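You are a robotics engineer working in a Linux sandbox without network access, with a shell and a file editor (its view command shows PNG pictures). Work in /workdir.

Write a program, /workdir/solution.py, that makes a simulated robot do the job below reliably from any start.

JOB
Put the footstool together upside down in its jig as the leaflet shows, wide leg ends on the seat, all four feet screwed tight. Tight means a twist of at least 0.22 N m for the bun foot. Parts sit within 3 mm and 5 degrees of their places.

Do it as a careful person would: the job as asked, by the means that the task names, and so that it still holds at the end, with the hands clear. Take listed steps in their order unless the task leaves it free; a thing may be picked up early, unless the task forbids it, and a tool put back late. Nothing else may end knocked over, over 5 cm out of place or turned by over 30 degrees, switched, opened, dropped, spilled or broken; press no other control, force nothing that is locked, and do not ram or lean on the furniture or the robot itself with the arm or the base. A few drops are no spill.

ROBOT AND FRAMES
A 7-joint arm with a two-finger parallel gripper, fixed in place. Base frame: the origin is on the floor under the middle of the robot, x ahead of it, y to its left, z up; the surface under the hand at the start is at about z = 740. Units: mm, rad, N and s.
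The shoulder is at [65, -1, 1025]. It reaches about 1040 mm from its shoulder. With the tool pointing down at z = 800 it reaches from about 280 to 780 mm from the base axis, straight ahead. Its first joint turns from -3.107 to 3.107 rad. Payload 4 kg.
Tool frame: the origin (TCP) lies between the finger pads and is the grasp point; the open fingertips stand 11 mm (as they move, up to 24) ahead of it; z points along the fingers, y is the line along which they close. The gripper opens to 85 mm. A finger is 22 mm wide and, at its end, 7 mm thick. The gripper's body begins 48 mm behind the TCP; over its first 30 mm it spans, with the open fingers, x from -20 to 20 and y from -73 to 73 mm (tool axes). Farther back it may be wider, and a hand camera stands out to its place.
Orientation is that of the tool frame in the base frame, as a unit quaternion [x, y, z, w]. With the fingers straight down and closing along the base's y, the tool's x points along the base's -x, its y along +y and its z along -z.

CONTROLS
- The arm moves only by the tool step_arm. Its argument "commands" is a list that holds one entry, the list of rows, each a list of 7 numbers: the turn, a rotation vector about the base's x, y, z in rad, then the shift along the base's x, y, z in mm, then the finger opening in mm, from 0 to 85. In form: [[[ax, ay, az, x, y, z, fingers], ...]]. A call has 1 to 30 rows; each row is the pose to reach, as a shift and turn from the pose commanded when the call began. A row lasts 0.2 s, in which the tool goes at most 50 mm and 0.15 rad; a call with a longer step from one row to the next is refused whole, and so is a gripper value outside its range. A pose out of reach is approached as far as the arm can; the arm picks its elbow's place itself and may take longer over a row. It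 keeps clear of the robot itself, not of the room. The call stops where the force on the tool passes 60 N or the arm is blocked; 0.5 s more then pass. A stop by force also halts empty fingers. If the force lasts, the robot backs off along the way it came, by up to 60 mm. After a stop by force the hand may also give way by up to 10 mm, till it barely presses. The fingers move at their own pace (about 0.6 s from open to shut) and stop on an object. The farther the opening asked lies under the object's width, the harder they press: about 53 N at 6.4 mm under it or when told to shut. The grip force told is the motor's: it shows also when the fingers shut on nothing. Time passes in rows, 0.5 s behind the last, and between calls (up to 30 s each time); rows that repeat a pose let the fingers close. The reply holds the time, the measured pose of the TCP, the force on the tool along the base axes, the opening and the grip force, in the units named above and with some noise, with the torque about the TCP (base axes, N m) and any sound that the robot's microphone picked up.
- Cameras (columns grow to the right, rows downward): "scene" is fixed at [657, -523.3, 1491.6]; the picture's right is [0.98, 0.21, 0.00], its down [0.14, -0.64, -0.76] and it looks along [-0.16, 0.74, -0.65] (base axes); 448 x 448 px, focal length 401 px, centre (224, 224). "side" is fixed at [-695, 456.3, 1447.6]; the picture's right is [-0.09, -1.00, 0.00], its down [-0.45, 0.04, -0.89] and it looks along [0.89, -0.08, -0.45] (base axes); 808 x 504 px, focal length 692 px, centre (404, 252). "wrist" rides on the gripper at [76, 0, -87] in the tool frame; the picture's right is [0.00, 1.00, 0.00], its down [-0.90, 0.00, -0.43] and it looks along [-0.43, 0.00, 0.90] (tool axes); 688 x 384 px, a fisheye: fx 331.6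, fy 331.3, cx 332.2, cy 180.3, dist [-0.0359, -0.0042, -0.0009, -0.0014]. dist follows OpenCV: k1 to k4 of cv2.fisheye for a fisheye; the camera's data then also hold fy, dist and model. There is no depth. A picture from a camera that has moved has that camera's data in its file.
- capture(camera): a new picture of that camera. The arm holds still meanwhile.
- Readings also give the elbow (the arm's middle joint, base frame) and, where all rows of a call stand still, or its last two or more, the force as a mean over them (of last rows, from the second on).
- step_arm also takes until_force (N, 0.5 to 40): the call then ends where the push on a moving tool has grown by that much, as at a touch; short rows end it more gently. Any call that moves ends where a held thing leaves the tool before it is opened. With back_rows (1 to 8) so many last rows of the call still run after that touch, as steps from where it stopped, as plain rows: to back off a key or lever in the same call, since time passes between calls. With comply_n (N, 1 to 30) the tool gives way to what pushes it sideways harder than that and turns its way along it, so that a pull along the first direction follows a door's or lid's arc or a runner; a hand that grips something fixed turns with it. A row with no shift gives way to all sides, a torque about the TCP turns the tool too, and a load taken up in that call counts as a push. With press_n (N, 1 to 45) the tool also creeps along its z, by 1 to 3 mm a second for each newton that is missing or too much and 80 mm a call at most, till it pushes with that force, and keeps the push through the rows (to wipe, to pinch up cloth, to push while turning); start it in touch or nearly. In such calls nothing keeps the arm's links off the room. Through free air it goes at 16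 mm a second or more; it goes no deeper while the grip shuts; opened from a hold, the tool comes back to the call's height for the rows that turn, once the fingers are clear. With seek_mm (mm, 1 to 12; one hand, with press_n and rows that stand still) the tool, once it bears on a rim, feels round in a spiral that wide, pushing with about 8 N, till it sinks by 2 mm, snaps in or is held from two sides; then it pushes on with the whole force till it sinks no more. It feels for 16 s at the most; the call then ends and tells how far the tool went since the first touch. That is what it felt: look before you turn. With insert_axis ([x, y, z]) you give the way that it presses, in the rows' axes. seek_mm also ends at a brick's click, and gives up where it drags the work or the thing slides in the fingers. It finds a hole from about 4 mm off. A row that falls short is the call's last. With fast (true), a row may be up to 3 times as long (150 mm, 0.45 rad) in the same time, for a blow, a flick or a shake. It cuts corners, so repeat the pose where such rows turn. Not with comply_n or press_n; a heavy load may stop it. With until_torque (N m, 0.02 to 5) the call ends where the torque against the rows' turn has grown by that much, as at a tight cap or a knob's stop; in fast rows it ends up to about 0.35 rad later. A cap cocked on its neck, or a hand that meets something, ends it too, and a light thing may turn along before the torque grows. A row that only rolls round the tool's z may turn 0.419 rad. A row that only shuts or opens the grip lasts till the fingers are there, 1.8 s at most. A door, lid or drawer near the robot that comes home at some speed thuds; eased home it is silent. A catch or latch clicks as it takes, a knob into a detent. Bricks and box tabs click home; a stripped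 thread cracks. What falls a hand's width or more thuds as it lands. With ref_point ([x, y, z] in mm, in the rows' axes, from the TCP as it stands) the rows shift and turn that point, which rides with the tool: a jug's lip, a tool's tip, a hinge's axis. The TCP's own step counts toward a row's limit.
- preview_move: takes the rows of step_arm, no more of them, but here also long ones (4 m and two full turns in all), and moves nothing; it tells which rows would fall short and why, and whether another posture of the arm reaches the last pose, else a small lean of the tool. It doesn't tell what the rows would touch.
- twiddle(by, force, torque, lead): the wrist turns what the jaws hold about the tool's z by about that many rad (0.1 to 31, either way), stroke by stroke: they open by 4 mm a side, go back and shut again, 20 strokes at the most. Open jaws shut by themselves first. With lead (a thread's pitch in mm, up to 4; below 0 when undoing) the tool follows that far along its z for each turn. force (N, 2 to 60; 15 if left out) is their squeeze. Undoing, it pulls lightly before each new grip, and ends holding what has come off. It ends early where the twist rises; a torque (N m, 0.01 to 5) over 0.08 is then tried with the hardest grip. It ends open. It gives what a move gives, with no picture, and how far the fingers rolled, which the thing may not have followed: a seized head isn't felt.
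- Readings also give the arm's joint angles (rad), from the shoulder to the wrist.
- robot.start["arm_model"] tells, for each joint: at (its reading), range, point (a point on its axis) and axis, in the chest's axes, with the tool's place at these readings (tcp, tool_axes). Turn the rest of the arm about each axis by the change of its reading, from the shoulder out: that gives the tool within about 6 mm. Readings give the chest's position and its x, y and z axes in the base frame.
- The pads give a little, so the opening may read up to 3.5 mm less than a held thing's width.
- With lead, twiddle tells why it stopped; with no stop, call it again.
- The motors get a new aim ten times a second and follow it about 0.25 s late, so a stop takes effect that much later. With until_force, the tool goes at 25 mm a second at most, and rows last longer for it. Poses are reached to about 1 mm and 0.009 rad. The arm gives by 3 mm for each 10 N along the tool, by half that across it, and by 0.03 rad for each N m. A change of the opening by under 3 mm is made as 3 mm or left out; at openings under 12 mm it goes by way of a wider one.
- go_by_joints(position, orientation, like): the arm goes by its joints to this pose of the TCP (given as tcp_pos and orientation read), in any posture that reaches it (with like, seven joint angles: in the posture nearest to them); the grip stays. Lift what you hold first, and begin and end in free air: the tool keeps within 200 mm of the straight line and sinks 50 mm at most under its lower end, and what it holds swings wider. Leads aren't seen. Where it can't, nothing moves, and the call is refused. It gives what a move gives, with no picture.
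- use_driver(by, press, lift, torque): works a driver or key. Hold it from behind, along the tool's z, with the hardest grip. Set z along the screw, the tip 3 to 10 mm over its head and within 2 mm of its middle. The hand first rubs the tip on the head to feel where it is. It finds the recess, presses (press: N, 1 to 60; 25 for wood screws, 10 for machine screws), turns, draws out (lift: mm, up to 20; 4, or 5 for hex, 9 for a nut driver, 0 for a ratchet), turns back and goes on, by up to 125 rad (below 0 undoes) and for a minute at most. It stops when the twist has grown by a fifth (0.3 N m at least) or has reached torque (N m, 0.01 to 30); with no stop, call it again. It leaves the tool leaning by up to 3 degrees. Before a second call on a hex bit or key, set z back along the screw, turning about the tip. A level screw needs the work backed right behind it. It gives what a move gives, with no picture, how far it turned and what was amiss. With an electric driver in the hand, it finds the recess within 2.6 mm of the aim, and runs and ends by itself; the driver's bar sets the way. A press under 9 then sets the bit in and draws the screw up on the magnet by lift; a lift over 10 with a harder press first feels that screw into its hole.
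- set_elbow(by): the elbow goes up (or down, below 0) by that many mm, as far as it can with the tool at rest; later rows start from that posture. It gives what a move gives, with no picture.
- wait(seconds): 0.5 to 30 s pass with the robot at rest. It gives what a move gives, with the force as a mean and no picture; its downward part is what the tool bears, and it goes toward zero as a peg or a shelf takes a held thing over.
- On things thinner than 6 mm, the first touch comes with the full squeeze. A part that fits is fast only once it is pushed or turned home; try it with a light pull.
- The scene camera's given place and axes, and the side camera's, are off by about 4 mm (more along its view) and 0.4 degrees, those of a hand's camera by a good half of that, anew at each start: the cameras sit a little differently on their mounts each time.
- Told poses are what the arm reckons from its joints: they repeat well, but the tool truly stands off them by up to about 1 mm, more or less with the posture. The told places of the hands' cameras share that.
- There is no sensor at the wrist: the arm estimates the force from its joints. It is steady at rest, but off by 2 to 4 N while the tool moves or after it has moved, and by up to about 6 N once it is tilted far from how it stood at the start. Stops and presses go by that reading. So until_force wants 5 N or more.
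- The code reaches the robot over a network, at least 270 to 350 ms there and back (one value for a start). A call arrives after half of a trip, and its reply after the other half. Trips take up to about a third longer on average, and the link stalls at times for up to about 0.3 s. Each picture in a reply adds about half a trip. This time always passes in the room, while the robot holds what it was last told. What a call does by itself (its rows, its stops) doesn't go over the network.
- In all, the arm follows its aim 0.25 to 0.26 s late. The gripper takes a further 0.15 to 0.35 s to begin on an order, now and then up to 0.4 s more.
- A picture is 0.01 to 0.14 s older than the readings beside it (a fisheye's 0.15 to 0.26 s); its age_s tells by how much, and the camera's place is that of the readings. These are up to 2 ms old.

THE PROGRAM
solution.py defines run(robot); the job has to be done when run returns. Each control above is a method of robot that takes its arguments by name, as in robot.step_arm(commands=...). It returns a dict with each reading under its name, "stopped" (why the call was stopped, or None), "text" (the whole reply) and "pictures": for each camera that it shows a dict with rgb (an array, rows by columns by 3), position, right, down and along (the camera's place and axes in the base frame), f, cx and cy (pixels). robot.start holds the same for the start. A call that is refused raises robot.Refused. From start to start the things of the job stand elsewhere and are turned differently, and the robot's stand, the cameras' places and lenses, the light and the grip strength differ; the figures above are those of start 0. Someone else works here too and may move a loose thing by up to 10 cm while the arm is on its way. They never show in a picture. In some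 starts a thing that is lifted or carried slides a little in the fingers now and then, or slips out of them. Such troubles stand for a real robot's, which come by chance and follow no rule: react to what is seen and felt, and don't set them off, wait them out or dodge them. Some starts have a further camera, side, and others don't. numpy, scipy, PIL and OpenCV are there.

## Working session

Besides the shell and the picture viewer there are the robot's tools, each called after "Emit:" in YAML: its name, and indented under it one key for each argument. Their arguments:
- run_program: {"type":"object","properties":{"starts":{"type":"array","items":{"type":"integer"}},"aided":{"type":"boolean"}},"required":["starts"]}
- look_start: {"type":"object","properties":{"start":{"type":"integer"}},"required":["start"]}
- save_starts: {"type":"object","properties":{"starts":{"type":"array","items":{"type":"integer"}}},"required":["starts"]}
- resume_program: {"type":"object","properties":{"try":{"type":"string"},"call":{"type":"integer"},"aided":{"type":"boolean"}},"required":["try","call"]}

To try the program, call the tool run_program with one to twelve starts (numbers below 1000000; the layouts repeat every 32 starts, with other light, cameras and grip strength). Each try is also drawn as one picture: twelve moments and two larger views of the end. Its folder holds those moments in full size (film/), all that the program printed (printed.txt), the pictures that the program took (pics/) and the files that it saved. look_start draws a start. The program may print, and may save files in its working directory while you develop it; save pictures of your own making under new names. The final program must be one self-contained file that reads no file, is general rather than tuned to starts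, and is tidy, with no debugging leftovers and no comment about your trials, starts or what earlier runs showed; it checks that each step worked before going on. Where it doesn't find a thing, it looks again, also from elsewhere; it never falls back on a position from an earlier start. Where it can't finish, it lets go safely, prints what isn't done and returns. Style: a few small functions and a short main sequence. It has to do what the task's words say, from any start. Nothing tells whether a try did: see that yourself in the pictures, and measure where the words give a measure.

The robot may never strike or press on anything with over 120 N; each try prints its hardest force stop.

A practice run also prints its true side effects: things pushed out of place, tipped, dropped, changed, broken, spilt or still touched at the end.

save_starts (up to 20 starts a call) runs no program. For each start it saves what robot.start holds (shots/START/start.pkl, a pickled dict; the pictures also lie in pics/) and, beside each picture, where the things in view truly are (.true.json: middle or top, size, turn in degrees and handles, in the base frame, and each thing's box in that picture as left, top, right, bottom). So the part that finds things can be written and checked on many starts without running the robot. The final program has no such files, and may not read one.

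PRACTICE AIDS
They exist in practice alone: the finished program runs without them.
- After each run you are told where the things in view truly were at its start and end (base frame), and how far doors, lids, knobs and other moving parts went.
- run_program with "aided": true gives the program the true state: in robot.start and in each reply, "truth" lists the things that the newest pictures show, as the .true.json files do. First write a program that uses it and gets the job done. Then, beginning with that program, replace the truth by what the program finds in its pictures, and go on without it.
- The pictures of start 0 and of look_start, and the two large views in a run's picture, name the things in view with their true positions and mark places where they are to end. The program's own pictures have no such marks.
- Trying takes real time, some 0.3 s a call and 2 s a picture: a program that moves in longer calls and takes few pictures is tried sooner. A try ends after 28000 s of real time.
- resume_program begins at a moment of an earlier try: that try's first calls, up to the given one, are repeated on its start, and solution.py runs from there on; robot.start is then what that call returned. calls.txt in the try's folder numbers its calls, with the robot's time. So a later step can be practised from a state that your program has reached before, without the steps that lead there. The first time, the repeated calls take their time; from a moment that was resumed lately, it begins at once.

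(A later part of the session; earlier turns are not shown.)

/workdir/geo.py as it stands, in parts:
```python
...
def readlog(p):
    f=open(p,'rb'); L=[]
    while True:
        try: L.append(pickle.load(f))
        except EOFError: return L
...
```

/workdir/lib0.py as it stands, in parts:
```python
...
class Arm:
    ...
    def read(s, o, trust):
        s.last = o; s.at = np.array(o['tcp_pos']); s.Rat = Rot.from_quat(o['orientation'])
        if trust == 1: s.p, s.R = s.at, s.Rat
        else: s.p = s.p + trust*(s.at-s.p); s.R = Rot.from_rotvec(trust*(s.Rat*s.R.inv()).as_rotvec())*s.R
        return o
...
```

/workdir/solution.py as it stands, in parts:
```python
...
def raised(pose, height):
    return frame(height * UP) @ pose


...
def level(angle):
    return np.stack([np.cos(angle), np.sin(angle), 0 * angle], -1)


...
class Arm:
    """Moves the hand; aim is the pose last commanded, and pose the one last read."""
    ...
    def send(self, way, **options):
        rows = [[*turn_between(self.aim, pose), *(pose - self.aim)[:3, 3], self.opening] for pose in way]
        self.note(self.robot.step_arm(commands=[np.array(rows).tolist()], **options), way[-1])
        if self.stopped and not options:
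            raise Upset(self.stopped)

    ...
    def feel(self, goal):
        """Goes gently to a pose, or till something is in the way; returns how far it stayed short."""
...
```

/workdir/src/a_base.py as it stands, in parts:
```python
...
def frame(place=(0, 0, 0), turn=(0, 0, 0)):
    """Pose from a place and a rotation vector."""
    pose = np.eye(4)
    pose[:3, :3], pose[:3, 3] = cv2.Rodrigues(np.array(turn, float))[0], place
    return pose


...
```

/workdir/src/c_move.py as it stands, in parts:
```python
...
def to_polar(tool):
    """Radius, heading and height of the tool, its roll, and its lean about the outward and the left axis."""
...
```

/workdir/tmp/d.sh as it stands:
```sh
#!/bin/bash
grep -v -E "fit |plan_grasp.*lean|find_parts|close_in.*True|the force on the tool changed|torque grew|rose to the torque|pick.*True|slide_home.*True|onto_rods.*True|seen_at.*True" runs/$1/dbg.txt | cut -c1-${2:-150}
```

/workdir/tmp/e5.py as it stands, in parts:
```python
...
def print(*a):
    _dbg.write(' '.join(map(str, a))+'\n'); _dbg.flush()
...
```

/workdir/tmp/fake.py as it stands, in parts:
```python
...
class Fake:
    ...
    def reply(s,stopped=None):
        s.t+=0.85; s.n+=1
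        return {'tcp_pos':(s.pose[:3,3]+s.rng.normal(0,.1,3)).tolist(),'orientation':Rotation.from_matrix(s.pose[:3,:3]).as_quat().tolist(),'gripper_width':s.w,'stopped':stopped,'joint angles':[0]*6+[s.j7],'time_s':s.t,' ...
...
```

```bash
cd /workdir; for s in 45 61 52; do echo "=== $s"; tmp/d.sh 013_start$s 170; done
```

```text
=== 45
[13 t29] find_seat  -> True (1.8s)
[30 t64] install leg -> True (4.0s)
[45 t94] install leg -> True (1.5s)
[60 t122] install leg -> True (0.7s)
[78 t160] park  -> None (0.3s)
[91 t190] park  -> None (0.3s)
[107 t221] install leg -> True (7.2s)
[109 t225] plan_grasp stretcher[582. 123. 760.] up1.00 q0.67 -> None (0.0s)
[116 t242] close_in stretcher[584. 123. 760.] up1.00 q0.85 N -> False (0.1s)
[118 t244] plan_grasp stretcher[519. 130. 760.] up1.00 q0.86 -> None (0.0s)
[132 t274] park  -> None (0.1s)
[132 t274] plan_grasp stretcher[534.  88. 760.] up1.00 q1.00 -> None (0.0s)
[149 t302] install stretcher -> True (15.5s)
[175 t346] slide_home [  0.   0. 118.] -> False (0.1s)
[180 t358] park  -> None (0.2s)
[185 t366] withdraw  -> None (0.1s)
[186 t368] recover  -> None (0.1s)
[190 t373] seen_at stretcher -> False (0.2s)
[192 t376] plan_grasp stretcher[536.  88. 760.] up1.00 q0.82 -> None (0.0s)
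[211 t413] install stretcher -> True (11.0s)
[225 t444]    stop: stopped in row 2: it sank and bears again, or is held from two sides;  [561.9, 268.6, 964.3] [-0.4, -0.3, 2.4]
[227 t446] install foot -> True (1.9s)
[242 t537] screw [ 78. -78. 145.] -> True (0.4s)
[257 t567]    stop: stopped in row 2: it sank and bears again, or is held from two sides;  [452.1, 158.1, 964.8] [1.6, -1.1, 0.3]
[259 t570] install foot -> True (1.7s)
[276 t646] screw [-78. -78. 145.] -> True (0.3s)
[293 t675] install foot -> True (1.3s)
[310 t767] screw [ 78.  78. 145.] -> True (0.3s)
[329 t804] install foot -> True (6.4s)
[346 t883] screw [-78.  78. 145.] -> True (0.3s)
[350 t892] withdraw  -> None (0.0s)
[351 t893] recover  -> None (0.0s)
[351 t893] end
=== 61
[13 t26] find_seat  -> True (1.9s)
[30 t61] install leg -> True (4.6s)
[46 t90] install leg -> True (1.5s)
[90 t155] slide_home [78. 78. 55.] -> False (0.1s)
[93 t163] park  -> None (0.1s)
[97 t170] withdraw  -> None (0.0s)
[98 t171] recover  -> None (0.0s)
[102 t176] seen_at leg -> False (0.1s)
[116 t207] park  -> None (0.1s)
[125 t220]    stop: stopped in row 5: the held thing left the tool; the commanded pose is  [375.8, 521.0, 961.1] [-1.7, 0.0, -1.9]
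[125 t220] park UPSET the part slipped out
[129 t228] withdraw  -> None (0.0s)
[130 t230] recover  -> None (0.0s)
[134 t236] seen_at leg -> False (0.1s)
[148 t270] park  -> None (0.2s)
[169 t309] install leg -> True (16.6s)
[184 t337] install leg -> True (1.6s)
[184 t337] plan_grasp stretcher[736. 113. 760.] up1.00 q0.91 -> None (0.0s)
[186 t341] pick stretcher[736. 113. 760.] up1.00 q0.91 -> False (2.8s)
[186 t341] plan_grasp stretcher[690. 159. 760.] up1.00 q0.87 -> None (0.0s)
[188 t346] pick stretcher[690. 159. 760.] up1.00 q0.87 -> False (2.6s)
[197 t372] plan_grasp stretcher[714.  95. 759.] up1.00 q0.79 -> None (0.0s)
[199 t377] pick stretcher[714.  95. 759.] up1.00 q0.79 -> False (2.4s)
[201 t384] plan_grasp stretcher[689. 160. 760.] up1.00 q0.90 -> None (0.0s)
[219 t415] install stretcher -> True (31.5s)
[242 t451] slide_home [  0.   0. 118.] -> False (0.1s)
[246 t460] park  -> None (0.2s)
[250 t468] withdraw  -> None (0.1s)
[251 t470] recover  -> None (0.1s)
[255 t476] seen_at stretcher -> False (0.1s)
[257 t480] plan_grasp stretcher[324. 447. 760.] up1.00 q0.80 -> None (0.0s)
[276 t515] install stretcher -> True (10.6s)
[290 t538] install foot -> True (1.3s)
[305 t642] screw [ 78. -78. 145.] -> True (0.4s)
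[322 t671]    stop: stopped in row 2: it sank and bears again, or is held from two sides;  [553.4, 193.9, 964.4] [-0.4, -1.0, -0.9]
[324 t673] install foot -> True (1.7s)
[341 t761] screw [-78. -78. 145.] -> True (0.4s)
[358 t790] install foot -> True (4.7s)
[375 t894] screw [ 78.  78. 145.] -> True (0.4s)
[391 t924] install foot -> True (2.2s)
[408 t1010] screw [-78.  78. 145.] -> True (0.3s)
[412 t1016] withdraw  -> None (0.0s)
[413 t1017] recover  -> None (0.0s)
[413 t1017] end
=== 52
[13 t29] find_seat  -> True (1.8s)
[30 t61] install leg -> True (3.5s)
[55 t100] slide_home [-78. -78.  55.] -> False (0.1s)
[59 t109] park  -> None (0.1s)
[63 t115] withdraw  -> None (0.0s)
[64 t116] recover  -> None (0.0s)
[68 t120] seen_at leg -> False (0.1s)
[86 t157] install leg -> True (7.2s)
[101 t186] install leg -> True (1.2s)
[116 t213] install leg -> True (1.8s)
[116 t213] plan_grasp stretcher[628.  75. 760.] up1.00 q0.91 -> None (0.0s)
[118 t217] pick stretcher[628.  75. 760.] up1.00 q0.91 -> False (1.1s)
[120 t220] plan_grasp stretcher[785. -70. 748.] up1.00 q0.85 -> None (0.0s)
[138 t253] install stretcher -> True (7.3s)
[154 t278] install stretcher -> True (2.2s)
[177 t333]    stop: stopped in row 2: it sank and bears again, or is held from two sides;  [562.4, 268.1, 965.4] [0.8, -0.5, 3.3]
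[179 t335] install foot -> True (2.2s)
[194 t422] screw [ 78. -78. 145.] -> True (0.4s)
[199 t430] close_in foot[ 556. -117.  766.] up1.00 q0.86 -> False (0.1s)
[215 t459]    stop: stopped in row 2: it sank and bears again, or is held from two sides;  [452.7, 157.8, 965.6] [-0.3, -1.5, 1.1]
[217 t461] install foot -> True (4.3s)
[234 t539] screw [-78. -78. 145.] -> True (0.3s)
[249 t562] install foot -> True (1.6s)
[266 t645] screw [ 78.  78. 145.] -> True (0.3s)
[280 t669] install foot -> True (1.4s)
[297 t746] screw [-78.  78. 145.] -> True (0.3s)
[301 t754] withdraw  -> None (0.0s)
[302 t755] recover  -> None (0.0s)
[302 t755] end
```

View /workdir/runs/013_start61/film.png

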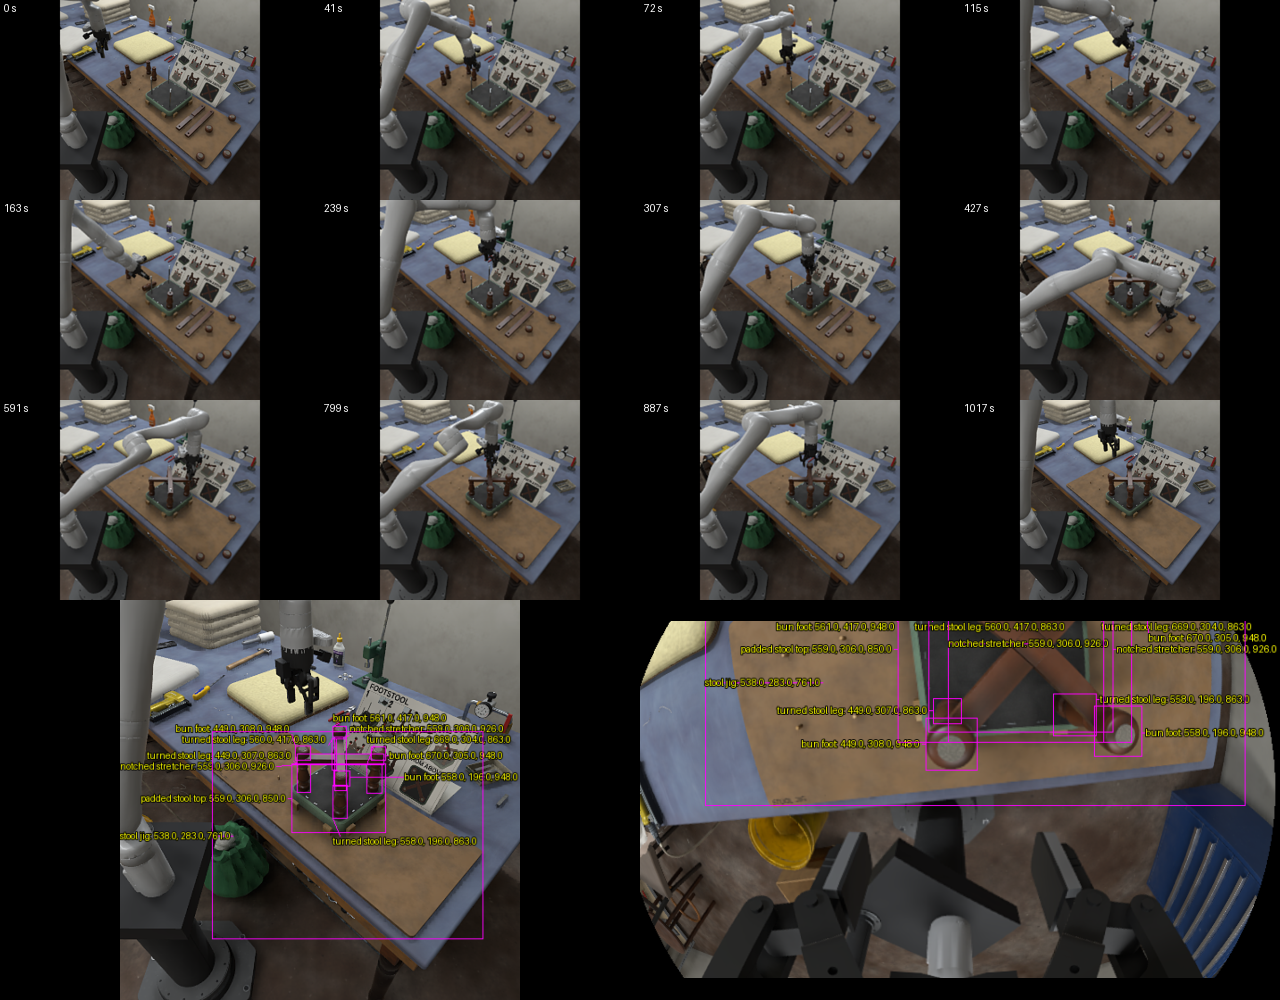

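```bash
cd /workdir && p(){ awk -F'[][ ]' -v a=$2 -v b=$3 '$2>=a && $2<=b' runs/013_start$1/dbg.txt | cut -c1-175 | sed 's/the force on the tool changed by as much as was aske/FORCE/;s/stopped in //'; }; echo 45; p 45 158 180; echo 61; p 61 52 93; echo; p 61 226 244; echo 52; p 52 36 56
```

```text
45
[159 t318]       fit stretcher [629.8  78.  759.7] moved [-0.5  0.  -0.7] [-0.01 -0.01  0.  ] q0.90 [0. 0. 0.]
[159 t318] close_in stretcher[631.  78. 760.] up1.00 q0.82 -> True (0.2s)
[159 t318] pick stretcher[617.  65. 760.] up1.00 q0.83 -> True (3.9s)
[161 t323]       fit stretcher [453.1 268.7 969.8] moved [-0.   0.  -0.1] [-0. -0. -0.] q0.83 [0.1 0.  0. ]
[161 t323]       fit seat [452.6 268.6 808. ] moved [-0.   0.6  0. ] [ 0.  0. -0.] q0.99 
[164 t326]       fit stretcher [452.8 268.5 945.8] moved [-0.1  0.   0.7] [-0.    0.01  0.  ] q0.64 [0.1 0.  0. ]
[164 t326] onto_rods [  0.   0. 118.] -> True (0.3s)
[165 t329]    stop: row 5: FORCE [453.0, 315.5, 951.4] [-1.7, -0.6, 2.2]
[166 t330]    stop: row 2: FORCE [452.6, 315.3, 950.9] [-1.7, -0.5, 1.2]
[168 t334]    stop: row 2: FORCE [453.0, 315.5, 950.6] [-2.9, -0.5, 0.4]
[169 t336]    stop: row 2: FORCE [452.6, 315.4, 950.0] [-2.8, 0.0, 1.9]
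[171 t340]    stop: row 1: FORCE [453.5, 315.8, 949.3] [-1.1, -0.2, 1.4]
[172 t341]    stop: row 2: FORCE [453.0, 315.5, 949.5] [-0.8, 0.2, 1.0]
[175 t346] slide_home [  0.   0. 118.] -> False (0.1s)
[177 t354]    stop: row 8: FORCE [579.5, 101.0, 779.6] [-2.6, -0.3, -2.0]
[178 t356]    stop: row 2: FORCE [578.1, 100.8, 777.5] [-1.3, -1.6, -0.5]
[179 t357]    stop: row 1: FORCE [579.4, 101.0, 776.9] [-0.7, -1.0, 0.8]
[180 t358] park  -> None (0.2s)
61
[52 t101]       fit leg [237.2 470.9 806.6] moved [-0.   0.1 -0.4] [ 0. -0. -0.] q0.89 
[54 t103]       fit leg [237.1 471.  806.9] moved [-0.2  0.   0.3] [-0.  0.  0.] q0.85 [0.1 0.  0. ]
[54 t103] close_in leg[237. 471. 807.] up1.00 q0.86 -> True (0.1s)
[54 t103] pick leg[238. 471. 807.] up1.00 q0.76 -> True (1.3s)
[56 t109]       fit leg [ 555.7  413.8 1024.2] moved [-1.5  0.2  6.8] [0.07 0.18 0.  ] q0.15 [2. 0. 0.]
[56 t109]       fit leg [ 554.7  412.7 1013.8] moved [-3.9 -0.   3.3] [-0.01  0.09  0.  ] q0.11 [-0.2  0.   0. ]
[56 t109]       fit leg [ 561.6  419.5 1022.2] moved [0.1 0.  4.2] [0.06 0.11 0.  ] q0.20 [0.3 0.  0. ]
[56 t109]       fit leg [ 553.7  411.9 1020.4] moved [2.7 0.2 2.9] [ 0.11  0.01 -0.  ] q0.40 [3. 0. 0.]
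[56 t109]       fit leg [ 567.9  425.9 1024.3] moved [0.4 0.  3.9] [-0.05  0.08  0.  ] q0.16 [0.4 0.  0. ]
[56 t109]       fit leg [ 544.9  402.8 1019.5] moved [ 0.1  0.  -0.7] [ 0.    0.03 -0.  ] q0.16 [0.1 0.  0. ]
[56 t109]       fit seat [558.5 304.2 808. ] moved [1.  0.5 0. ] [ 0.  0. -0.] q1.00 
[58 t110]       fit leg [ 552.4  408.7 1018.3] moved [-8.6  0.   3.3] [ 0.03  0.13 -0.  ] q0.34 [0.2 0.  0. ]
[58 t110]       fit leg [ 554.6  409.9 1002. ] moved [-8.4  0.  -6.4] [-0.08  0.24  0.  ] q0.50 [0.5 0.  0. ]
[58 t110]       fit leg [ 556.2  412.3 1024.9] moved [-8.8 -0.1 10.2] [ 0.01  0.25 -0.  ] q0.10 [-0.8  0.   0. ]
[58 t110]       fit leg [ 552.1  408.4 1014.8] moved [-2.2 -0.  -0.6] [ 0.03 -0.02  0.  ] q0.25 [-0.3  0.   0. ]
[58 t110]       fit leg [ 568.2  425.  1020.1] moved [-0.9  0.   1.5] [-0.01 -0.17  0.  ] q0.11 [0.2 0.  0. ]
[58 t110]       fit leg [ 551.9  408.1 1011.6] moved [ 7.8  0.  -2.6] [ 0.03 -0.19  0.  ] q0.33 [0.2 0.  0. ]
[58 t110]       fit seat [558.3 304.4 808. ] moved [-0.   0.2  0. ] [ 0.  0. -0.] q0.94 
[60 t112]       fit leg [ 557.3  414.5 1014.7] moved [-0.2  0.  -0.5] [-0.   -0.02 -0.  ] q0.44 [0. 0. 0.]
[60 t112]       fit leg [ 553.1  409.9 1005.8] moved [-9.9 -0.  -3.5] [-0.02  0.08  0.  ] q1.00 [-0.3  0.   0. ]
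[60 t112]       fit seat [557.7 304.2 808. ] moved [-0.6  0.3  0. ] [ 0.  0. -0.] q0.97 
[68 t122]    stop: row 4: FORCE [552.1, 409.4, 1075.1] [-2.0, -0.2, -3.3]
[69 t123]    stop: row 3: FORCE [551.4, 409.3, 1074.5] [-2.2, 0.1, -1.9]
[70 t123]       fit leg [ 558.9  416.4 1005.2] moved [ 0.6 -0.  -2.8] [ 0.01 -0.    0.  ] q0.96 [-0.1  0.   0. ]
[72 t125]       fit leg [ 558.3  416.5 1014.1] moved [ 0.2 -0.  -0.8] [-0. -0. -0.] q0.93 [-0.1  0.   0. ]
[72 t125]       fit seat [558.3 304.4 808. ] moved [ 0.6 -0.3  0. ] [ 0.  0. -0.] q0.59 
[74 t128]    stop: row 4: FORCE [552.2, 408.0, 1074.2] [-2.8, 0.4, -3.0]
[76 t129]       fit leg [557.9 414.3 990.3] moved [ 0.2 -0.  -2.1] [-0. -0.  0.] q0.93 [-0.2  0.   0. ]
[76 t129] onto_rods [78. 78. 55.] -> True (0.6s)
[77 t134]    stop: row 16: the force on the tool changed by as much as was ask [549.8, 407.1, 994.6] [-2.3, -1.2, -0.9]
[78 t135]    stop: row 3: FORCE [550.5, 407.4, 995.0] [-1.5, -1.3, -2.2]
[80 t139]    stop: row 3: FORCE [551.0, 408.1, 993.8] [-1.3, -0.4, -3.0]
[81 t141]    stop: row 3: FORCE [551.1, 408.1, 992.6] [-2.4, -0.7, -2.1]
[83 t145]    stop: row 3: FORCE [551.2, 406.0, 989.8] [-4.2, -2.2, -2.0]
[84 t146]    stop: row 3: FORCE [551.3, 406.4, 989.9] [-4.8, -3.0, -1.6]
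[86 t150]    stop: row 6: FORCE [549.5, 406.6, 973.9] [-5.6, -4.1, -0.7]
[87 t152]    stop: row 3: FORCE [549.1, 406.1, 973.9] [-5.9, -3.2, -1.0]
[90 t155] slide_home [78. 78. 55.] -> False (0.1s)
[93 t163] park  -> None (0.1s)

[226 t425]       fit stretcher [735.3 113.6 759.8] moved [-1.5  0.1 -0.2] [ 0.  0. -0.] q0.87 
[228 t427]       fit stretcher [735.5 113.3 761.8] moved [0.1 0.  1.6] [-0.    0.01 -0.  ] q0.83 [0.3 0.  0. ]
[228 t427] close_in stretcher[736. 115. 760.] up1.00 q0.77 -> True (0.1s)
[228 t427] pick stretcher[735. 114. 760.] up1.00 q0.86 -> True (1.3s)
[230 t432]       fit stretcher [558.6 304.2 969.1] moved [-0.5  0.  -0.5] [-0.   -0.01 -0.  ] q0.72 [0.5 0.  0. ]
[230 t432]       fit seat [558.  305.3 808. ] moved [0. 1. 0.] [ 0.  0. -0.] q0.91 
[233 t435]       fit stretcher [558.1 305.5 944.7] moved [0.2 0.  0.2] [-0.  0.  0.] q0.63 [0.4 0.  0. ]
[233 t435] onto_rods [  0.   0. 118.] -> True (0.2s)
[234 t438]    stop: row 5: FORCE [558.8, 348.6, 955.0] [-1.9, 0.1, -1.3]
[235 t439]    stop: row 2: FORCE [559.3, 348.2, 953.8] [-1.8, -0.2, -1.8]
[242 t451] slide_home [  0.   0. 118.] -> False (0.1s)
[244 t457]    stop: row 9: FORCE [353.0, 476.6, 782.6] [-0.5, 0.5, 0.5]
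52
[36 t70]       fit leg [132.1 374.8 806.8] moved [ 0.6  0.  -0.2] [-0.  0.  0.] q0.97 
[38 t73]       fit leg [132.5 374.8 807. ] moved [ 0.8  0.  -0.1] [ 0.01  0.   -0.  ] q0.99 [0.2 0.  0. ]
[38 t73] close_in leg[132. 374. 807.] up1.00 q0.97 -> True (0.1s)
[38 t73] pick leg[132. 375. 807.] up1.00 q0.81 -> True (1.0s)
[40 t78]       fit leg [ 452.8  156.3 1016.6] moved [-0.5  0.  -0.8] [ 0. -0. -0.] q0.90 [0.1 0.  0. ]
[40 t78]       fit seat [454.  266.2 808. ] moved [-0.8 -1.4  0. ] [ 0.  0. -0.] q0.96 
[43 t81]       fit leg [453.1 156.3 992.6] moved [0.2 0.  0.2] [0. 0. 0.] q0.95 [0.1 0.  0. ]
[43 t81] onto_rods [-78. -78.  55.] -> True (0.3s)
[44 t83]    stop: row 4: FORCE [452.4, 157.2, 1032.3] [0.9, -0.4, 2.2]
[45 t84]    stop: row 3: FORCE [452.6, 158.1, 1032.3] [1.0, 0.0, 1.8]
[47 t88]    stop: row 3: FORCE [452.5, 157.8, 1032.3] [0.8, -0.1, 2.0]
[48 t89]    stop: row 3: FORCE [452.5, 158.3, 1032.3] [1.0, 0.6, 2.0]
[50 t93]    stop: row 2: FORCE [452.9, 158.0, 1032.3] [0.7, 1.4, 1.4]
[51 t94]    stop: row 3: FORCE [452.8, 157.9, 1032.3] [0.9, 1.4, 1.4]
[53 t98]    stop: row 2: FORCE [452.8, 157.9, 1032.3] [1.3, 1.0, 0.4]
[54 t99]    stop: row 2: FORCE [452.9, 158.0, 1032.3] [0.5, 0.6, 1.5]
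[55 t100] slide_home [-78. -78.  55.] -> False (0.1s)
```

```bash
cd /workdir && for s in 62 42 36 56 47; do echo "=== $s"; tmp/d.sh 013_start$s 170 | grep -v "install\|withdraw\|recover\|find_seat"; done; cat tmp/show.py
```

```text
=== 62
[82 t167] park  -> None (0.3s)
[95 t198] park  -> None (0.2s)
[115 t238] plan_grasp stretcher[583. 123. 760.] up1.00 q0.68 -> None (0.0s)
[185 t430] screw [ 78. -78. 145.] -> True (0.4s)
[199 t459]    stop: stopped in row 2: it sank and bears again, or is held from two sides;  [452.1, 157.4, 964.6] [0.2, 0.4, 2.0]
[218 t542] screw [-78. -78. 145.] -> True (0.3s)
[251 t658] screw [ 78.  78. 145.] -> True (0.3s)
[283 t769] screw [-78.  78. 145.] -> True (0.3s)
[288 t778] end
=== 42
[90 t166] plan_grasp stretcher[558. 150. 760.] up1.00 q0.86 -> None (0.0s)
[136 t252]    stop: stopped in row 2: it sank and bears again, or is held from two sides;  [491.6, 339.9, 964.8] [1.8, -1.1, 1.8]
[155 t338] screw [ 78. -78. 145.] -> True (0.4s)
[186 t439] screw [-78. -78. 145.] -> True (0.4s)
[218 t555] screw [ 78.  78. 145.] -> True (0.3s)
[232 t584]    stop: stopped in row 2: it sank and bears again, or is held from two sides;  [268.1, 337.5, 967.0] [-1.5, -0.9, 1.3]
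[251 t670] screw [-78.  78. 145.] -> True (0.3s)
[256 t679] end
=== 36
[77 t154] plan_grasp stretcher[ 448. -274.  760.] up1.00 q0.71 -> None (0.0s)
[141 t324] screw [ 78. -78. 145.] -> True (0.5s)
[155 t354]    stop: stopped in row 2: it sank and bears again, or is held from two sides;  [381.8, -158.4, 964.8] [-0.8, 0.0, 1.0]
[174 t436] screw [-78. -78. 145.] -> True (0.4s)
[190 t472]    stop: stopped in row 2: it sank and bears again, or is held from two sides;  [535.1, -3.0, 965.4] [0.0, -0.7, 0.9]
[209 t556] screw [ 78.  78. 145.] -> True (0.3s)
[241 t675] screw [-78.  78. 145.] -> True (0.3s)
[246 t682] end
=== 56
[77 t148] plan_grasp stretcher[596. 114. 760.] up1.00 q0.93 -> None (0.0s)
[123 t234]    stop: stopped in row 2: it sank and bears again, or is held from two sides;  [526.8, 304.1, 965.3] [0.1, -0.6, 1.7]
[142 t322] screw [ 78. -78. 145.] -> True (0.5s)
[175 t424] screw [-78. -78. 145.] -> True (0.3s)
[207 t536] screw [ 78.  78. 145.] -> True (0.3s)
[240 t659] screw [-78.  78. 145.] -> True (0.3s)
[245 t672] end
=== 47
[79 t155] plan_grasp stretcher[651. 195. 760.] up1.00 q0.74 -> None (0.0s)
[141 t338] screw [ 78. -78. 145.] -> True (0.5s)
[156 t364]    stop: stopped in row 2: it sank and bears again, or is held from two sides;  [521.7, 228.0, 964.7] [0.0, -0.8, 1.2]
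[175 t450] screw [-78. -78. 145.] -> True (0.4s)
[205 t571] screw [ 78.  78. 145.] -> True (0.3s)
[238 t679] screw [-78.  78. 145.] -> True (0.3s)
[243 t687] end
import sys; sys.path.insert(0,'.')
from geo import *
L=readlog(f'runs/{sys.argv[1]}/log.pkl')
for i in range(int(sys.argv[2]),min(len(L),int(sys.argv[3])+1)):
    n,kw,o=L[i]
    if n=='capture': continue
    k={a:b for a,b in kw.items() if a!='commands'}
    tail=o['text'].split('chest axes')[-1].split('\n',1)[1:] 
    print(i,n[:7],len(kw['commands'][0]) if 'commands' in kw else '',k or '',o.get('time_s'),o.get('tcp_pos'),o.get('ft_force'),'tz',o.get('torque',[0,0,0])[2],'w',o.get('gripper_width'),o.get('finger_force'),(tail[0].replace('\n',' | ')[:int(sys.argv[4]) if len(sys.argv)>4 else 110] if tail else ''))
```

```bash
cd /workdir && cat > tmp/s2.py <<'E'
exec(open('tmp/vlib.py').read())
L=readlog(f'runs/{sys.argv[1]}/log.pkl')
for i in range(int(sys.argv[2]),int(sys.argv[3])+1):
    n,k,o=L[i]
    if 'tcp_pos' not in o: continue
    P=frame(o['tcp_pos'],Rotation.from_quat(o['orientation']).as_rotvec()); p=to_polar(P)
    r=np.array(k['commands'][0]) if 'commands' in k else np.zeros((0,7))
    print(i,n[:5],len(r),'U' if 'until_force' in k else ' ','cmd',r[-1,3:6].round(1) if len(r) else '',o['tcp_pos'],'lean',p[4:].round(3),'F',o['ft_force'],'T',o['torque'],'w',o['gripper_width'],'STOP' if o['stopped'] else '')
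E
python3 tmp/s2.py 013_start45 160 176; echo; python3 tmp/s2.py 013_start61 229 243; echo; python3 tmp/s2.py 013_start52 39 56; echo;  python3 tmp/s2.py 013_start61 53 93
```

```text
160 step_ 15   cmd [-208.7  203.8  210.4] [453.1, 315.2, 988.4] lean [0. 0.] F [1.0, 1.5, -0.1] T [-0.27, 0.08, 0.03] w 26.0 
162 step_ 1   cmd [-0.4  0.3 -9.7] [452.8, 315.2, 978.5] lean [0.   0.02] F [0.9, 0.8, 0.4] T [-0.01, 0.11, 0.16] w 26.0 
163 step_ 4 U cmd [ -0.1  -0.1 -15.5] [452.5, 315.3, 963.4] lean [-0.01  0.01] F [-0.4, 0.6, 1.1] T [-0.04, -0.05, -0.03] w 26.0 
165 step_ 5 U cmd [  0.    0.  -20.8] [453.0, 315.5, 951.4] lean [-0.01  0.01] F [-1.7, -0.6, 2.2] T [0.12, -0.4, 0.11] w 26.0 STOP
166 step_ 2 U cmd [-0.4 -0.4 -9.2] [452.6, 315.3, 950.9] lean [-0.01  0.01] F [-1.7, -0.5, 1.2] T [0.21, -0.35, 0.04] w 26.0 STOP
167 step_ 8   cmd [ 0.  0. -3.] [453.2, 315.2, 951.0] lean [-0.    0.01] F [-2.9, -0.7, 4.3] T [-0.13, -0.24, -0.02] w 26.0 
168 step_ 2 U cmd [ 0.   0.  -5.7] [453.0, 315.5, 950.6] lean [-0.    0.01] F [-2.9, -0.5, 0.4] T [0.11, -0.48, 0.07] w 26.0 STOP
169 step_ 2 U cmd [-0.4 -0.2 -8.4] [452.6, 315.4, 950.0] lean [-0.01  0.01] F [-2.8, 0.0, 1.9] T [0.09, -0.34, 0.1] w 26.0 STOP
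170 step_ 8   cmd [ 0.  0. -3.] [453.1, 315.4, 949.9] lean [-0.01  0.01] F [-1.5, 0.0, 5.6] T [-0.03, -0.2, 0.12] w 26.0 
171 step_ 1 U cmd [ 0.   0.  -4.8] [453.5, 315.8, 949.3] lean [-0.01  0.01] F [-1.1, -0.2, 1.4] T [0.08, -0.13, 0.11] w 26.0 STOP
172 step_ 2 U cmd [-0.9 -0.4 -7.1] [453.0, 315.5, 949.5] lean [-0.  0.] F [-0.8, 0.2, 1.0] T [-0.12, -0.11, 0.0] w 26.0 STOP
173 step_ 8   cmd [ 0.  0. -3.] [453.4, 315.6, 949.3] lean [-0.01  0.01] F [-0.8, 0.8, 4.4] T [-0.18, -0.11, 0.14] w 26.0 
174 step_ 1 U cmd [ 0.   0.  -4.3] [453.5, 315.8, 949.2] lean [-0.01  0.01] F [-1.6, 0.3, 10.6] T [-0.31, -0.08, 0.1] w 26.0 
175 step_ 1   cmd [-0.4 -0.4 40.8] [452.7, 314.6, 982.6] lean [0.   0.01] F [-1.7, 0.4, -0.8] T [-0.08, -0.26, 0.03] w 26.0 
176 step_ 18   cmd [ 125.8 -213.9 -170.2] [577.6, 100.7, 812.5] lean [0.02 0.  ] F [0.4, -1.3, -0.9] T [0.14, -0.06, 0.1] w 26.0 

229 step_ 17   cmd [-205.9  202.9  208.9] [559.1, 346.8, 991.7] lean [ 0.14 -0.1 ] F [-1.8, -0.2, -0.5] T [0.0, -0.27, 0.06] w 25.9 
231 step_ 1   cmd [-0.5  1.3 -9.4] [558.3, 347.5, 981.8] lean [ 0.13 -0.09] F [-0.7, 0.6, -0.8] T [-0.03, -0.2, -0.02] w 25.9 
232 step_ 4 U cmd [  0.3   0.5 -15.3] [558.7, 348.3, 965.8] lean [ 0.13 -0.09] F [-0.7, -0.3, -0.2] T [0.1, -0.25, 0.04] w 25.9 
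234 step_ 5 U cmd [  0.    0.  -20.6] [558.8, 348.6, 955.0] lean [ 0.12 -0.08] F [-1.9, 0.1, -1.3] T [0.13, -0.35, -0.04] w 25.9 STOP
235 step_ 2 U cmd [-0.2 -0.4 -9.1] [559.3, 348.2, 953.8] lean [ 0.13 -0.09] F [-1.8, -0.2, -1.8] T [0.1, -0.35, 0.06] w 25.9 STOP
236 step_ 8   cmd [ 0.  0. -3.] [559.0, 348.5, 953.1] lean [ 0.13 -0.09] F [-2.1, -1.4, 2.7] T [-0.03, -0.41, 0.03] w 25.9 
237 step_ 1 U cmd [ 0.   0.  -4.9] [559.1, 348.5, 952.8] lean [ 0.13 -0.09] F [-2.4, -1.4, 7.9] T [-0.23, -0.24, -0.12] w 25.9 
238 step_ 8   cmd [ 0.  0. -3.] [559.7, 348.4, 952.3] lean [ 0.13 -0.1 ] F [-4.1, -2.6, 12.4] T [-0.05, -0.25, -0.07] w 25.9 
239 step_ 1 U cmd [0. 0. 3.] [559.5, 348.4, 952.3] lean [ 0.13 -0.1 ] F [-1.7, -1.5, 8.3] T [-0.01, -0.32, -0.03] w 25.9 
240 step_ 8   cmd [ 0.  0. -3.] [559.7, 348.4, 952.3] lean [ 0.13 -0.1 ] F [-2.9, -2.1, 12.2] T [-0.21, -0.22, -0.03] w 25.9 
241 step_ 1 U cmd [0. 0. 3.] [559.6, 348.4, 952.3] lean [ 0.13 -0.1 ] F [-1.5, -1.1, 8.3] T [-0.19, -0.27, -0.03] w 25.9 
242 step_ 1   cmd [-0.7 -0.  40.6] [557.7, 348.5, 985.5] lean [ 0.14 -0.09] F [-0.2, 0.0, -1.3] T [-0.01, -0.21, 0.04] w 25.9 
243 step_ 15   cmd [-205.   128.  -169.8] [353.2, 476.8, 817.6] lean [-0.03 -0.16] F [-1.4, -1.4, -1.8] T [0.21, -0.39, 0.03] w 25.9 

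39 step_ 17   cmd [ 320.  -216.9  210.1] [451.7, 158.0, 1066.6] lean [-0.02  0.  ] F [-0.2, -1.2, 1.6] T [0.15, -0.04, -0.02] w 29.2 
41 step_ 1   cmd [ 1.  -1.2 -8.9] [453.2, 157.3, 1056.8] lean [-0.01  0.  ] F [0.1, -0.4, 1.3] T [0.04, 0.04, 0.02] w 29.2 
42 step_ 4 U cmd [ -0.3  -0.  -15.1] [452.6, 157.4, 1042.1] lean [-0.01  0.  ] F [1.1, 2.0, 1.1] T [0.24, 0.14, 0.07] w 29.2 
44 step_ 27 U cmd [   0.     0.  -130.7] [452.4, 157.2, 1032.3] lean [-0.01 -0.  ] F [0.9, -0.4, 2.2] T [0.26, 0.17, -0.03] w 29.2 STOP
45 step_ 25 U cmd [   0.4    0.  -121.2] [452.6, 158.1, 1032.3] lean [-0.01  0.  ] F [1.0, 0.0, 1.8] T [0.23, 0.09, -0.03] w 29.2 STOP
46 step_ 8   cmd [ 0.  0. -3.] [452.6, 157.9, 1032.3] lean [-0.01  0.  ] F [0.1, 0.2, 7.1] T [0.34, 0.15, -0.05] w 29.2 
47 step_ 24 U cmd [   0.     0.  -118.2] [452.5, 157.8, 1032.3] lean [-0.01 -0.  ] F [0.8, -0.1, 2.0] T [0.3, 0.13, -0.1] w 29.2 STOP
48 step_ 25 U cmd [   0.1    0.3 -121.2] [452.5, 158.3, 1032.3] lean [-0.01 -0.  ] F [1.0, 0.6, 2.0] T [0.32, 0.09, -0.07] w 29.2 STOP
49 step_ 8   cmd [ 0.  0. -3.] [452.8, 158.0, 1032.3] lean [-0.01  0.  ] F [-0.2, 1.0, 6.4] T [0.29, 0.06, -0.04] w 29.2 
50 step_ 24 U cmd [   0.     0.  -118.2] [452.9, 158.0, 1032.3] lean [-0.01  0.  ] F [0.7, 1.4, 1.4] T [0.26, 0.02, -0.02] w 29.2 STOP
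51 step_ 25 U cmd [  -0.4    0.3 -121.2] [452.8, 157.9, 1032.3] lean [-0.01  0.  ] F [0.9, 1.4, 1.4] T [0.18, 0.0, -0.02] w 29.2 STOP
52 step_ 8   cmd [ 0.  0. -3.] [452.9, 157.6, 1032.2] lean [-0.01  0.01] F [0.1, 1.9, 5.7] T [0.17, 0.13, -0.01] w 29.2 
53 step_ 24 U cmd [   0.     0.  -118.2] [452.8, 157.9, 1032.3] lean [-0.01  0.  ] F [1.3, 1.0, 0.4] T [0.18, 0.05, -0.01] w 29.2 STOP
54 step_ 25 U cmd [   0.     0.  -121.2] [452.9, 158.0, 1032.3] lean [-0.01  0.  ] F [0.5, 0.6, 1.5] T [0.22, -0.03, -0.07] w 29.2 STOP
55 step_ 1   cmd [-0.1 -0.8 29.5] [452.3, 156.3, 1061.7] lean [-0.01  0.01] F [0.0, -0.7, 0.0] T [0.14, -0.06, 0.01] w 29.2 
56 step_ 10   cmd [  80.8  -70.3 -170.2] [533.8, 86.0, 891.2] lean [-0.02  0.  ] F [0.5, -0.9, 1.8] T [0.15, 0.01, -0.02] w 29.2 

53 step_ 1   cmd [0. 0. 0.] [237.3, 471.5, 855.5] lean [-0.   -0.15] F [-1.0, 0.2, 1.0] T [0.0, -0.06, 0.07] w 29.2 
55 step_ 16   cmd [320.9 -57.4 209.7] [556.9, 415.1, 1066.2] lean [ 0.02 -0.15] F [0.0, 0.2, -0.1] T [-0.02, 0.0, -0.03] w 29.5 
57 step_ 2   cmd [-4.6  1.8 -5.3] [553.2, 416.1, 1060.3] lean [-0.08 -0.32] F [-1.1, 0.0, -1.8] T [0.03, -0.23, 0.02] w 29.5 
59 step_ 2   cmd [-3.  -8.  12.3] [550.1, 408.2, 1073.2] lean [ 0.02 -0.54] F [-1.4, -0.7, -3.7] T [0.26, -0.51, -0.08] w 29.5 
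61 step_ 1   cmd [ 0.7 -0.2  8.8] [549.9, 407.9, 1081.1] lean [ 0.04 -0.63] F [-3.5, 0.2, -4.6] T [0.2, -0.8, -0.31] w 29.5 
62 step_ 1   cmd [ 0.3 -0.  -7.3] [551.6, 408.9, 1079.2] lean [ 0.04 -0.64] F [-3.5, 0.2, 2.1] T [-0.02, -0.7, -0.19] w 29.5 
63 step_ 1   cmd [0. 0. 0.] [551.6, 408.9, 1079.2] lean [ 0.04 -0.64] F [-3.4, 0.3, 2.4] T [-0.03, -0.71, -0.23] w 29.5 
64 step_ 1   cmd [-0.7 -1.  -5. ] [551.1, 409.0, 1079.2] lean [ 0.04 -0.64] F [-3.7, 0.8, 7.0] T [0.17, -0.69, -0.14] w 29.5 
65 step_ 1   cmd [-0.2 -1.1 -5. ] [550.3, 408.1, 1079.1] lean [ 0.04 -0.64] F [-4.0, 0.8, 12.9] T [0.11, -0.59, -0.1] w 29.5 
66 step_ 1   cmd [0. 0. 0.] [550.5, 408.2, 1079.1] lean [ 0.04 -0.64] F [-3.8, 1.1, 12.8] T [0.07, -0.56, -0.1] w 29.5 
67 step_ 1   cmd [ 0.4 -0.3 -4.9] [550.8, 408.5, 1079.1] lean [ 0.04 -0.63] F [-3.6, 1.2, 17.8] T [0.21, -0.53, -0.26] w 29.5 
68 step_ 5 U cmd [  0.1  -0.6 -20.4] [552.1, 409.4, 1075.1] lean [ 0.04 -0.65] F [-2.0, -0.2, -3.3] T [0.19, -0.67, -0.08] w 29.5 STOP
69 step_ 4 U cmd [ -1.2  -1.5 -16.4] [551.4, 409.3, 1074.5] lean [ 0.04 -0.64] F [-2.2, 0.1, -1.9] T [0.15, -0.52, -0.13] w 29.5 STOP
71 step_ 1   cmd [0.  0.  9.8] [551.2, 409.0, 1084.4] lean [ 0.05 -0.63] F [-2.7, 0.2, -3.9] T [0.09, -0.6, -0.21] w 29.5 
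73 step_ 1   cmd [ 0.  -1.  -6.5] [551.4, 407.9, 1077.2] lean [ 0.03 -0.62] F [-2.8, 0.0, -2.7] T [0.2, -0.57, -0.1] w 29.5 
74 step_ 4 U cmd [  0.    0.3 -15. ] [552.2, 408.0, 1074.2] lean [ 0.03 -0.63] F [-2.8, 0.4, -3.0] T [0.05, -0.6, -0.14] w 29.5 STOP
75 step_ 3 U cmd [ -0.8   0.3 -11.9] [550.8, 408.2, 1063.1] lean [ 0.03 -0.62] F [-2.8, -0.7, -2.0] T [0.16, -0.55, -0.06] w 29.5 
77 step_ 26 U cmd [   0.     0.  -128.4] [549.8, 407.1, 994.6] lean [ 0.03 -0.61] F [-2.3, -1.2, -0.9] T [-0.09, -0.32, -0.03] w 29.5 STOP
78 step_ 13 U cmd [  1.6   1.2 -60.6] [550.5, 407.4, 995.0] lean [ 0.03 -0.61] F [-1.5, -1.3, -2.2] T [0.04, -0.34, -0.08] w 29.5 STOP
79 step_ 8   cmd [ 0.  0. -3.] [550.7, 407.4, 994.5] lean [ 0.03 -0.61] F [-4.1, -3.2, 1.7] T [0.0, -0.25, -0.12] w 29.5 
80 step_ 12 U cmd [  0.   0. -58.] [551.0, 408.1, 993.8] lean [ 0.03 -0.62] F [-1.3, -0.4, -3.0] T [0.12, -0.49, 0.02] w 29.5 STOP
81 step_ 12 U cmd [ -0.5  -0.7 -59.8] [551.1, 408.1, 992.6] lean [ 0.03 -0.62] F [-2.4, -0.7, -2.1] T [0.14, -0.62, -0.1] w 29.5 STOP
82 step_ 8   cmd [ 0.  0. -3.] [551.1, 406.1, 989.8] lean [ 0.03 -0.61] F [-4.6, -2.5, -0.6] T [-0.16, -0.42, -0.14] w 29.5 
83 step_ 12 U cmd [  0.    0.  -55.6] [551.2, 406.0, 989.8] lean [ 0.03 -0.61] F [-4.2, -2.2, -2.0] T [0.04, -0.62, -0.25] w 29.5 STOP
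84 step_ 12 U cmd [ -0.1   2.1 -55.8] [551.3, 406.4, 989.9] lean [ 0.03 -0.61] F [-4.8, -3.0, -1.6] T [0.01, -0.57, -0.18] w 29.5 STOP
85 step_ 8   cmd [ 0.  0. -3.] [550.5, 407.4, 989.4] lean [ 0.03 -0.61] F [-5.7, -4.1, 2.3] T [0.19, -0.45, -0.08] w 29.5 
86 step_ 11 U cmd [  0.    0.  -52.9] [549.5, 406.6, 973.9] lean [ 0.03 -0.61] F [-5.6, -4.1, -0.7] T [0.04, -0.54, -0.05] w 29.5 STOP
87 step_ 8 U cmd [  1.8  -0.2 -39.9] [549.1, 406.1, 973.9] lean [ 0.03 -0.61] F [-5.9, -3.2, -1.0] T [0.01, -0.65, -0.19] w 29.5 STOP
88 step_ 3   cmd [  2.3   2.2 108.5] [553.6, 410.2, 1082.5] lean [ 0.04 -0.62] F [-1.4, 1.0, -4.5] T [0.12, -0.53, -0.22] w 29.5 
89 step_ 1   cmd [0. 0. 0.] [553.5, 410.3, 1082.4] lean [ 0.03 -0.63] F [-1.7, 0.9, -4.5] T [0.16, -0.57, -0.23] w 29.5 
90 step_ 1   cmd [-2.1 -2.  -0. ] [550.7, 408.6, 1081.4] lean [ 0.03 -0.62] F [-1.1, 1.3, -3.4] T [0.02, -0.45, -0.14] w 29.5 
91 step_ 12   cmd [-151.8   -0.3 -167.6] [399.5, 408.0, 915.1] lean [-0.08 -0.62] F [-1.9, -0.5, -3.0] T [0.15, -0.48, -0.04] w 29.5 
92 step_ 9 U cmd [ -0.    0.  -40.2] [399.3, 407.5, 874.3] lean [-0.09 -0.62] F [-1.8, 0.8, -2.5] T [-0.03, -0.44, -0.17] w 29.5 
93 step_ 1   cmd [0. 0. 0.] [399.3, 407.6, 874.6] lean [-0.08 -0.62] F [-2.2, 0.9, -2.5] T [-0.03, -0.59, -0.12] w 49.3 
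```

```bash
cd /workdir && sed -n 44,48p runs/013_start52/calls.txt | cut -c1-150; cat > src/z_wig.py <<'E'

def run(robot):
    np.set_printoptions(precision=1, suppress=True)
    arm = Arm(robot); arm.opening = 0
    z0 = arm.pose[2, 3]; home = z0 - (8 if z0 < 970 else 25); centre = arm.pose.copy()
    def say(t): print(t, (arm.pose - centre)[:3, 3], np.array(arm.reply['ft_force']), arm.reply['time_s'], flush=True)
    for radius in (2, 3, 4, 5):
        base = raised(centre, arm.pose[2, 3] - z0 - 2)
        arm.send([frame(radius * min(1, (k + 1) / 3, (15 - k) / 3) * level(k * np.pi / 5)) @ base for k in range(16)])
        say(f'sweep {radius}')
        arm.feel(raised(centre, home - 1.5 - z0)); say('  feel')
        if arm.pose[2, 3] < home + 3.5: print('FREE'); break
E
cat src/[a-d]_*.py src/z_wig.py > solution.py
```

```text
44 82.9 s step_arm
45 84.2 s step_arm
46 86.7 s step_arm
47 88.0 s step_arm
48 89.3 s step_arm
```

Emit:
resume_program:
  try: "013_start52"
  call: 45

```text
start 52: the program ran to its end; ended at 97 s after 5 calls; force stops 0; side effects: fs leg is still touched; picture: runs/014_start52/film.png
truly, at the start (base frame, mm): turned stool leg middle [286.0, 441.0, 807.0], turned -20.0 degrees; turned stool leg middle [336.0, 576.0, 807.0], turned 87.0 degrees; turned stool leg middle [131.0, 375.0, 807.0], turned 56.0 degrees; turned stool leg middle [261.0, 530.0, 807.0], turned -45.0 degrees; notched stretcher middle [788.0, -68.0, 748.0], turned -139.0 degrees; notched stretcher middle [629.0, 78.0, 760.0], turned 45.0 degrees; bun foot middle [556.0, -116.0, 766.0], turned -75.0 degrees; bun foot middle [475.0, -30.0, 766.0], turned -68.0 degrees; bun foot middle [655.0, -5.0, 766.0], turned 40.0 degrees; bun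 foot middle [759.0, 12.0, 766.0], turned -41.0 degrees
truly, at the end (base frame, mm): turned stool leg middle [563.0, 268.0, 863.0], turned -53.0 degrees; turned stool leg middle [336.0, 576.0, 807.0], turned 87.0 degrees; turned stool leg middle [452.0, 157.0, 957.0], turned -8.0 degrees; turned stool leg middle [261.0, 530.0, 807.0], turned -45.0 degrees; notched stretcher middle [788.0, -68.0, 748.0], turned -139.0 degrees; notched stretcher middle [629.0, 78.0, 760.0], turned 45.0 degrees; bun foot middle [556.0, -116.0, 766.0], turned -75.0 degrees; bun foot middle [475.0, -30.0, 766.0], turned -68.0 degrees; bun foot middle [655.0, -5.0, 766.0], turned 40.0 degrees; bun foot middle [759.0, 12.0, 766.0], turned -41.0 degrees; padded stool top middle [453.0, 269.0, 850.0], turned -45.0 degrees; stool jig middle [431.0, 248.0, 761.0], turned -45.0 degrees; footstool leaflet middle [664.0, 464.0, 873.0], turned -50.0 degrees
sweep 2 [ 0.  -0.2  0. ] [0.2 1.  5.5] 88.2
  feel [0. 0. 0.] [1.  0.1 2.5] 90.9
sweep 3 [ 0.2  0.  -2.2] [0.6 0.7 1.4] 94.9
  feel [ -0.1  -0.2 -26.2] [0.5 2.  1.4] 96.7
FREE
```

Emit:
resume_program:
  try: "013_start45"
  call: 166

```text
start 45: the program ran to its end; ended at 336 s after 2 calls; force stops 0; side effects: fs bar is still touched; picture: runs/015_start45/film.png
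truly, at the start (base frame, mm): turned stool leg middle [223.0, 363.0, 807.0], turned 0.0 degrees; turned stool leg middle [442.0, 619.0, 759.0], turned 140.0 degrees; turned stool leg middle [130.0, 348.0, 807.0], turned -88.0 degrees; turned stool leg middle [304.0, 488.0, 807.0], turned -178.0 degrees; notched stretcher middle [583.0, 124.0, 760.0], turned 45.0 degrees; notched stretcher middle [629.0, 78.0, 760.0], turned 45.0 degrees; bun foot middle [575.0, -131.0, 766.0], turned -161.0 degrees; bun foot middle [681.0, 13.0, 766.0], turned -97.0 degrees; bun foot middle [773.0, -64.0, 757.0], turned 154.0 degrees; bun foot middle [746.0, 53.0, 766.0], turned 110.0 degrees; padded stool top middle [453.0, 269.0, 850.0], turned -45.0 degrees; stool jig middle [431.0, 247.0, 761.0], turned -45.0 degrees
truly, at the end (base frame, mm): turned stool leg middle [563.0, 268.0, 863.0], turned -36.0 degrees; turned stool leg middle [342.0, 269.0, 863.0], turned 111.0 degrees; turned stool leg middle [452.0, 158.0, 863.0], turned -151.0 degrees; turned stool leg middle [452.0, 380.0, 863.0], turned 164.0 degrees; notched stretcher middle [453.0, 269.0, 926.0], turned 0.0 degrees; notched stretcher middle [453.0, 269.0, 927.0], turned 90.0 degrees; bun foot middle [575.0, -131.0, 766.0], turned -161.0 degrees; bun foot middle [681.0, 13.0, 766.0], turned -97.0 degrees; bun foot middle [773.0, -64.0, 757.0], turned 153.0 degrees; bun foot middle [746.0, 53.0, 766.0], turned 110.0 degrees; padded stool top middle [453.0, 269.0, 850.0], turned -45.0 degrees; stool jig middle [431.0, 247.0, 761.0], turned -45.0 degrees; footstool leaflet middle [683.0, 456.0, 873.0], turned -44.0 degrees
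sweep 2 [-0.3 -0.1 -1.4] [-1.3 -1.1 -0.9] 334.4
  feel [ 0.5  0.  -6.4] [-2.5 -0.8  5.4] 335.8
FREE
```

Emit:
resume_program:
  try: "013_start61"
  call: 235

```text
start 61: the program ran to its end; ended at 446 s after 3 calls; force stops 0; side effects: fs bar is still touched; picture: runs/016_start61/film.png
truly, at the start (base frame, mm): turned stool leg middle [237.0, 471.0, 807.0], turned 78.0 degrees; turned stool leg middle [457.0, 528.0, 807.0], turned -105.0 degrees; turned stool leg middle [259.0, 550.0, 807.0], turned 132.0 degrees; turned stool leg middle [411.0, 608.0, 807.0], turned -69.0 degrees; notched stretcher middle [689.0, 159.0, 760.0], turned 45.0 degrees; notched stretcher middle [735.0, 113.0, 760.0], turned 45.0 degrees; bun foot middle [776.0, 66.0, 766.0], turned 126.0 degrees; bun foot middle [699.0, -101.0, 766.0], turned 26.0 degrees; bun foot middle [839.0, -80.0, 754.0], turned -138.0 degrees; bun foot middle [928.0, 145.0, 766.0], turned -76.0 degrees
truly, at the end (base frame, mm): turned stool leg middle [560.0, 416.0, 863.0], turned -62.0 degrees; turned stool leg middle [668.0, 303.0, 863.0], turned -129.0 degrees; turned stool leg middle [448.0, 306.0, 863.0], turned 106.0 degrees; turned stool leg middle [557.0, 195.0, 863.0], turned -115.0 degrees; notched stretcher middle [559.0, 306.0, 926.0], turned -1.0 degrees; notched stretcher middle [559.0, 306.0, 926.0], turned 89.0 degrees; bun foot middle [776.0, 66.0, 766.0], turned 126.0 degrees; bun foot middle [699.0, -101.0, 766.0], turned 26.0 degrees; bun foot middle [839.0, -80.0, 754.0], turned -138.0 degrees; bun foot middle [928.0, 145.0, 766.0], turned -76.0 degrees; padded stool top middle [558.0, 305.0, 850.0], turned -46.0 degrees; stool jig middle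 [537.0, 283.0, 761.0], turned -45.0 degrees; footstool leaflet middle [781.0, 467.0, 873.0], turned -46.0 degrees
sweep 2 [-0.4 -0.1 -1.9] [-1.7 -1.5 -1.4] 443.2
  feel [ 0.2  0.2 -6.1] [-1.6 -0.1  5. ] 446.0
FREE
```

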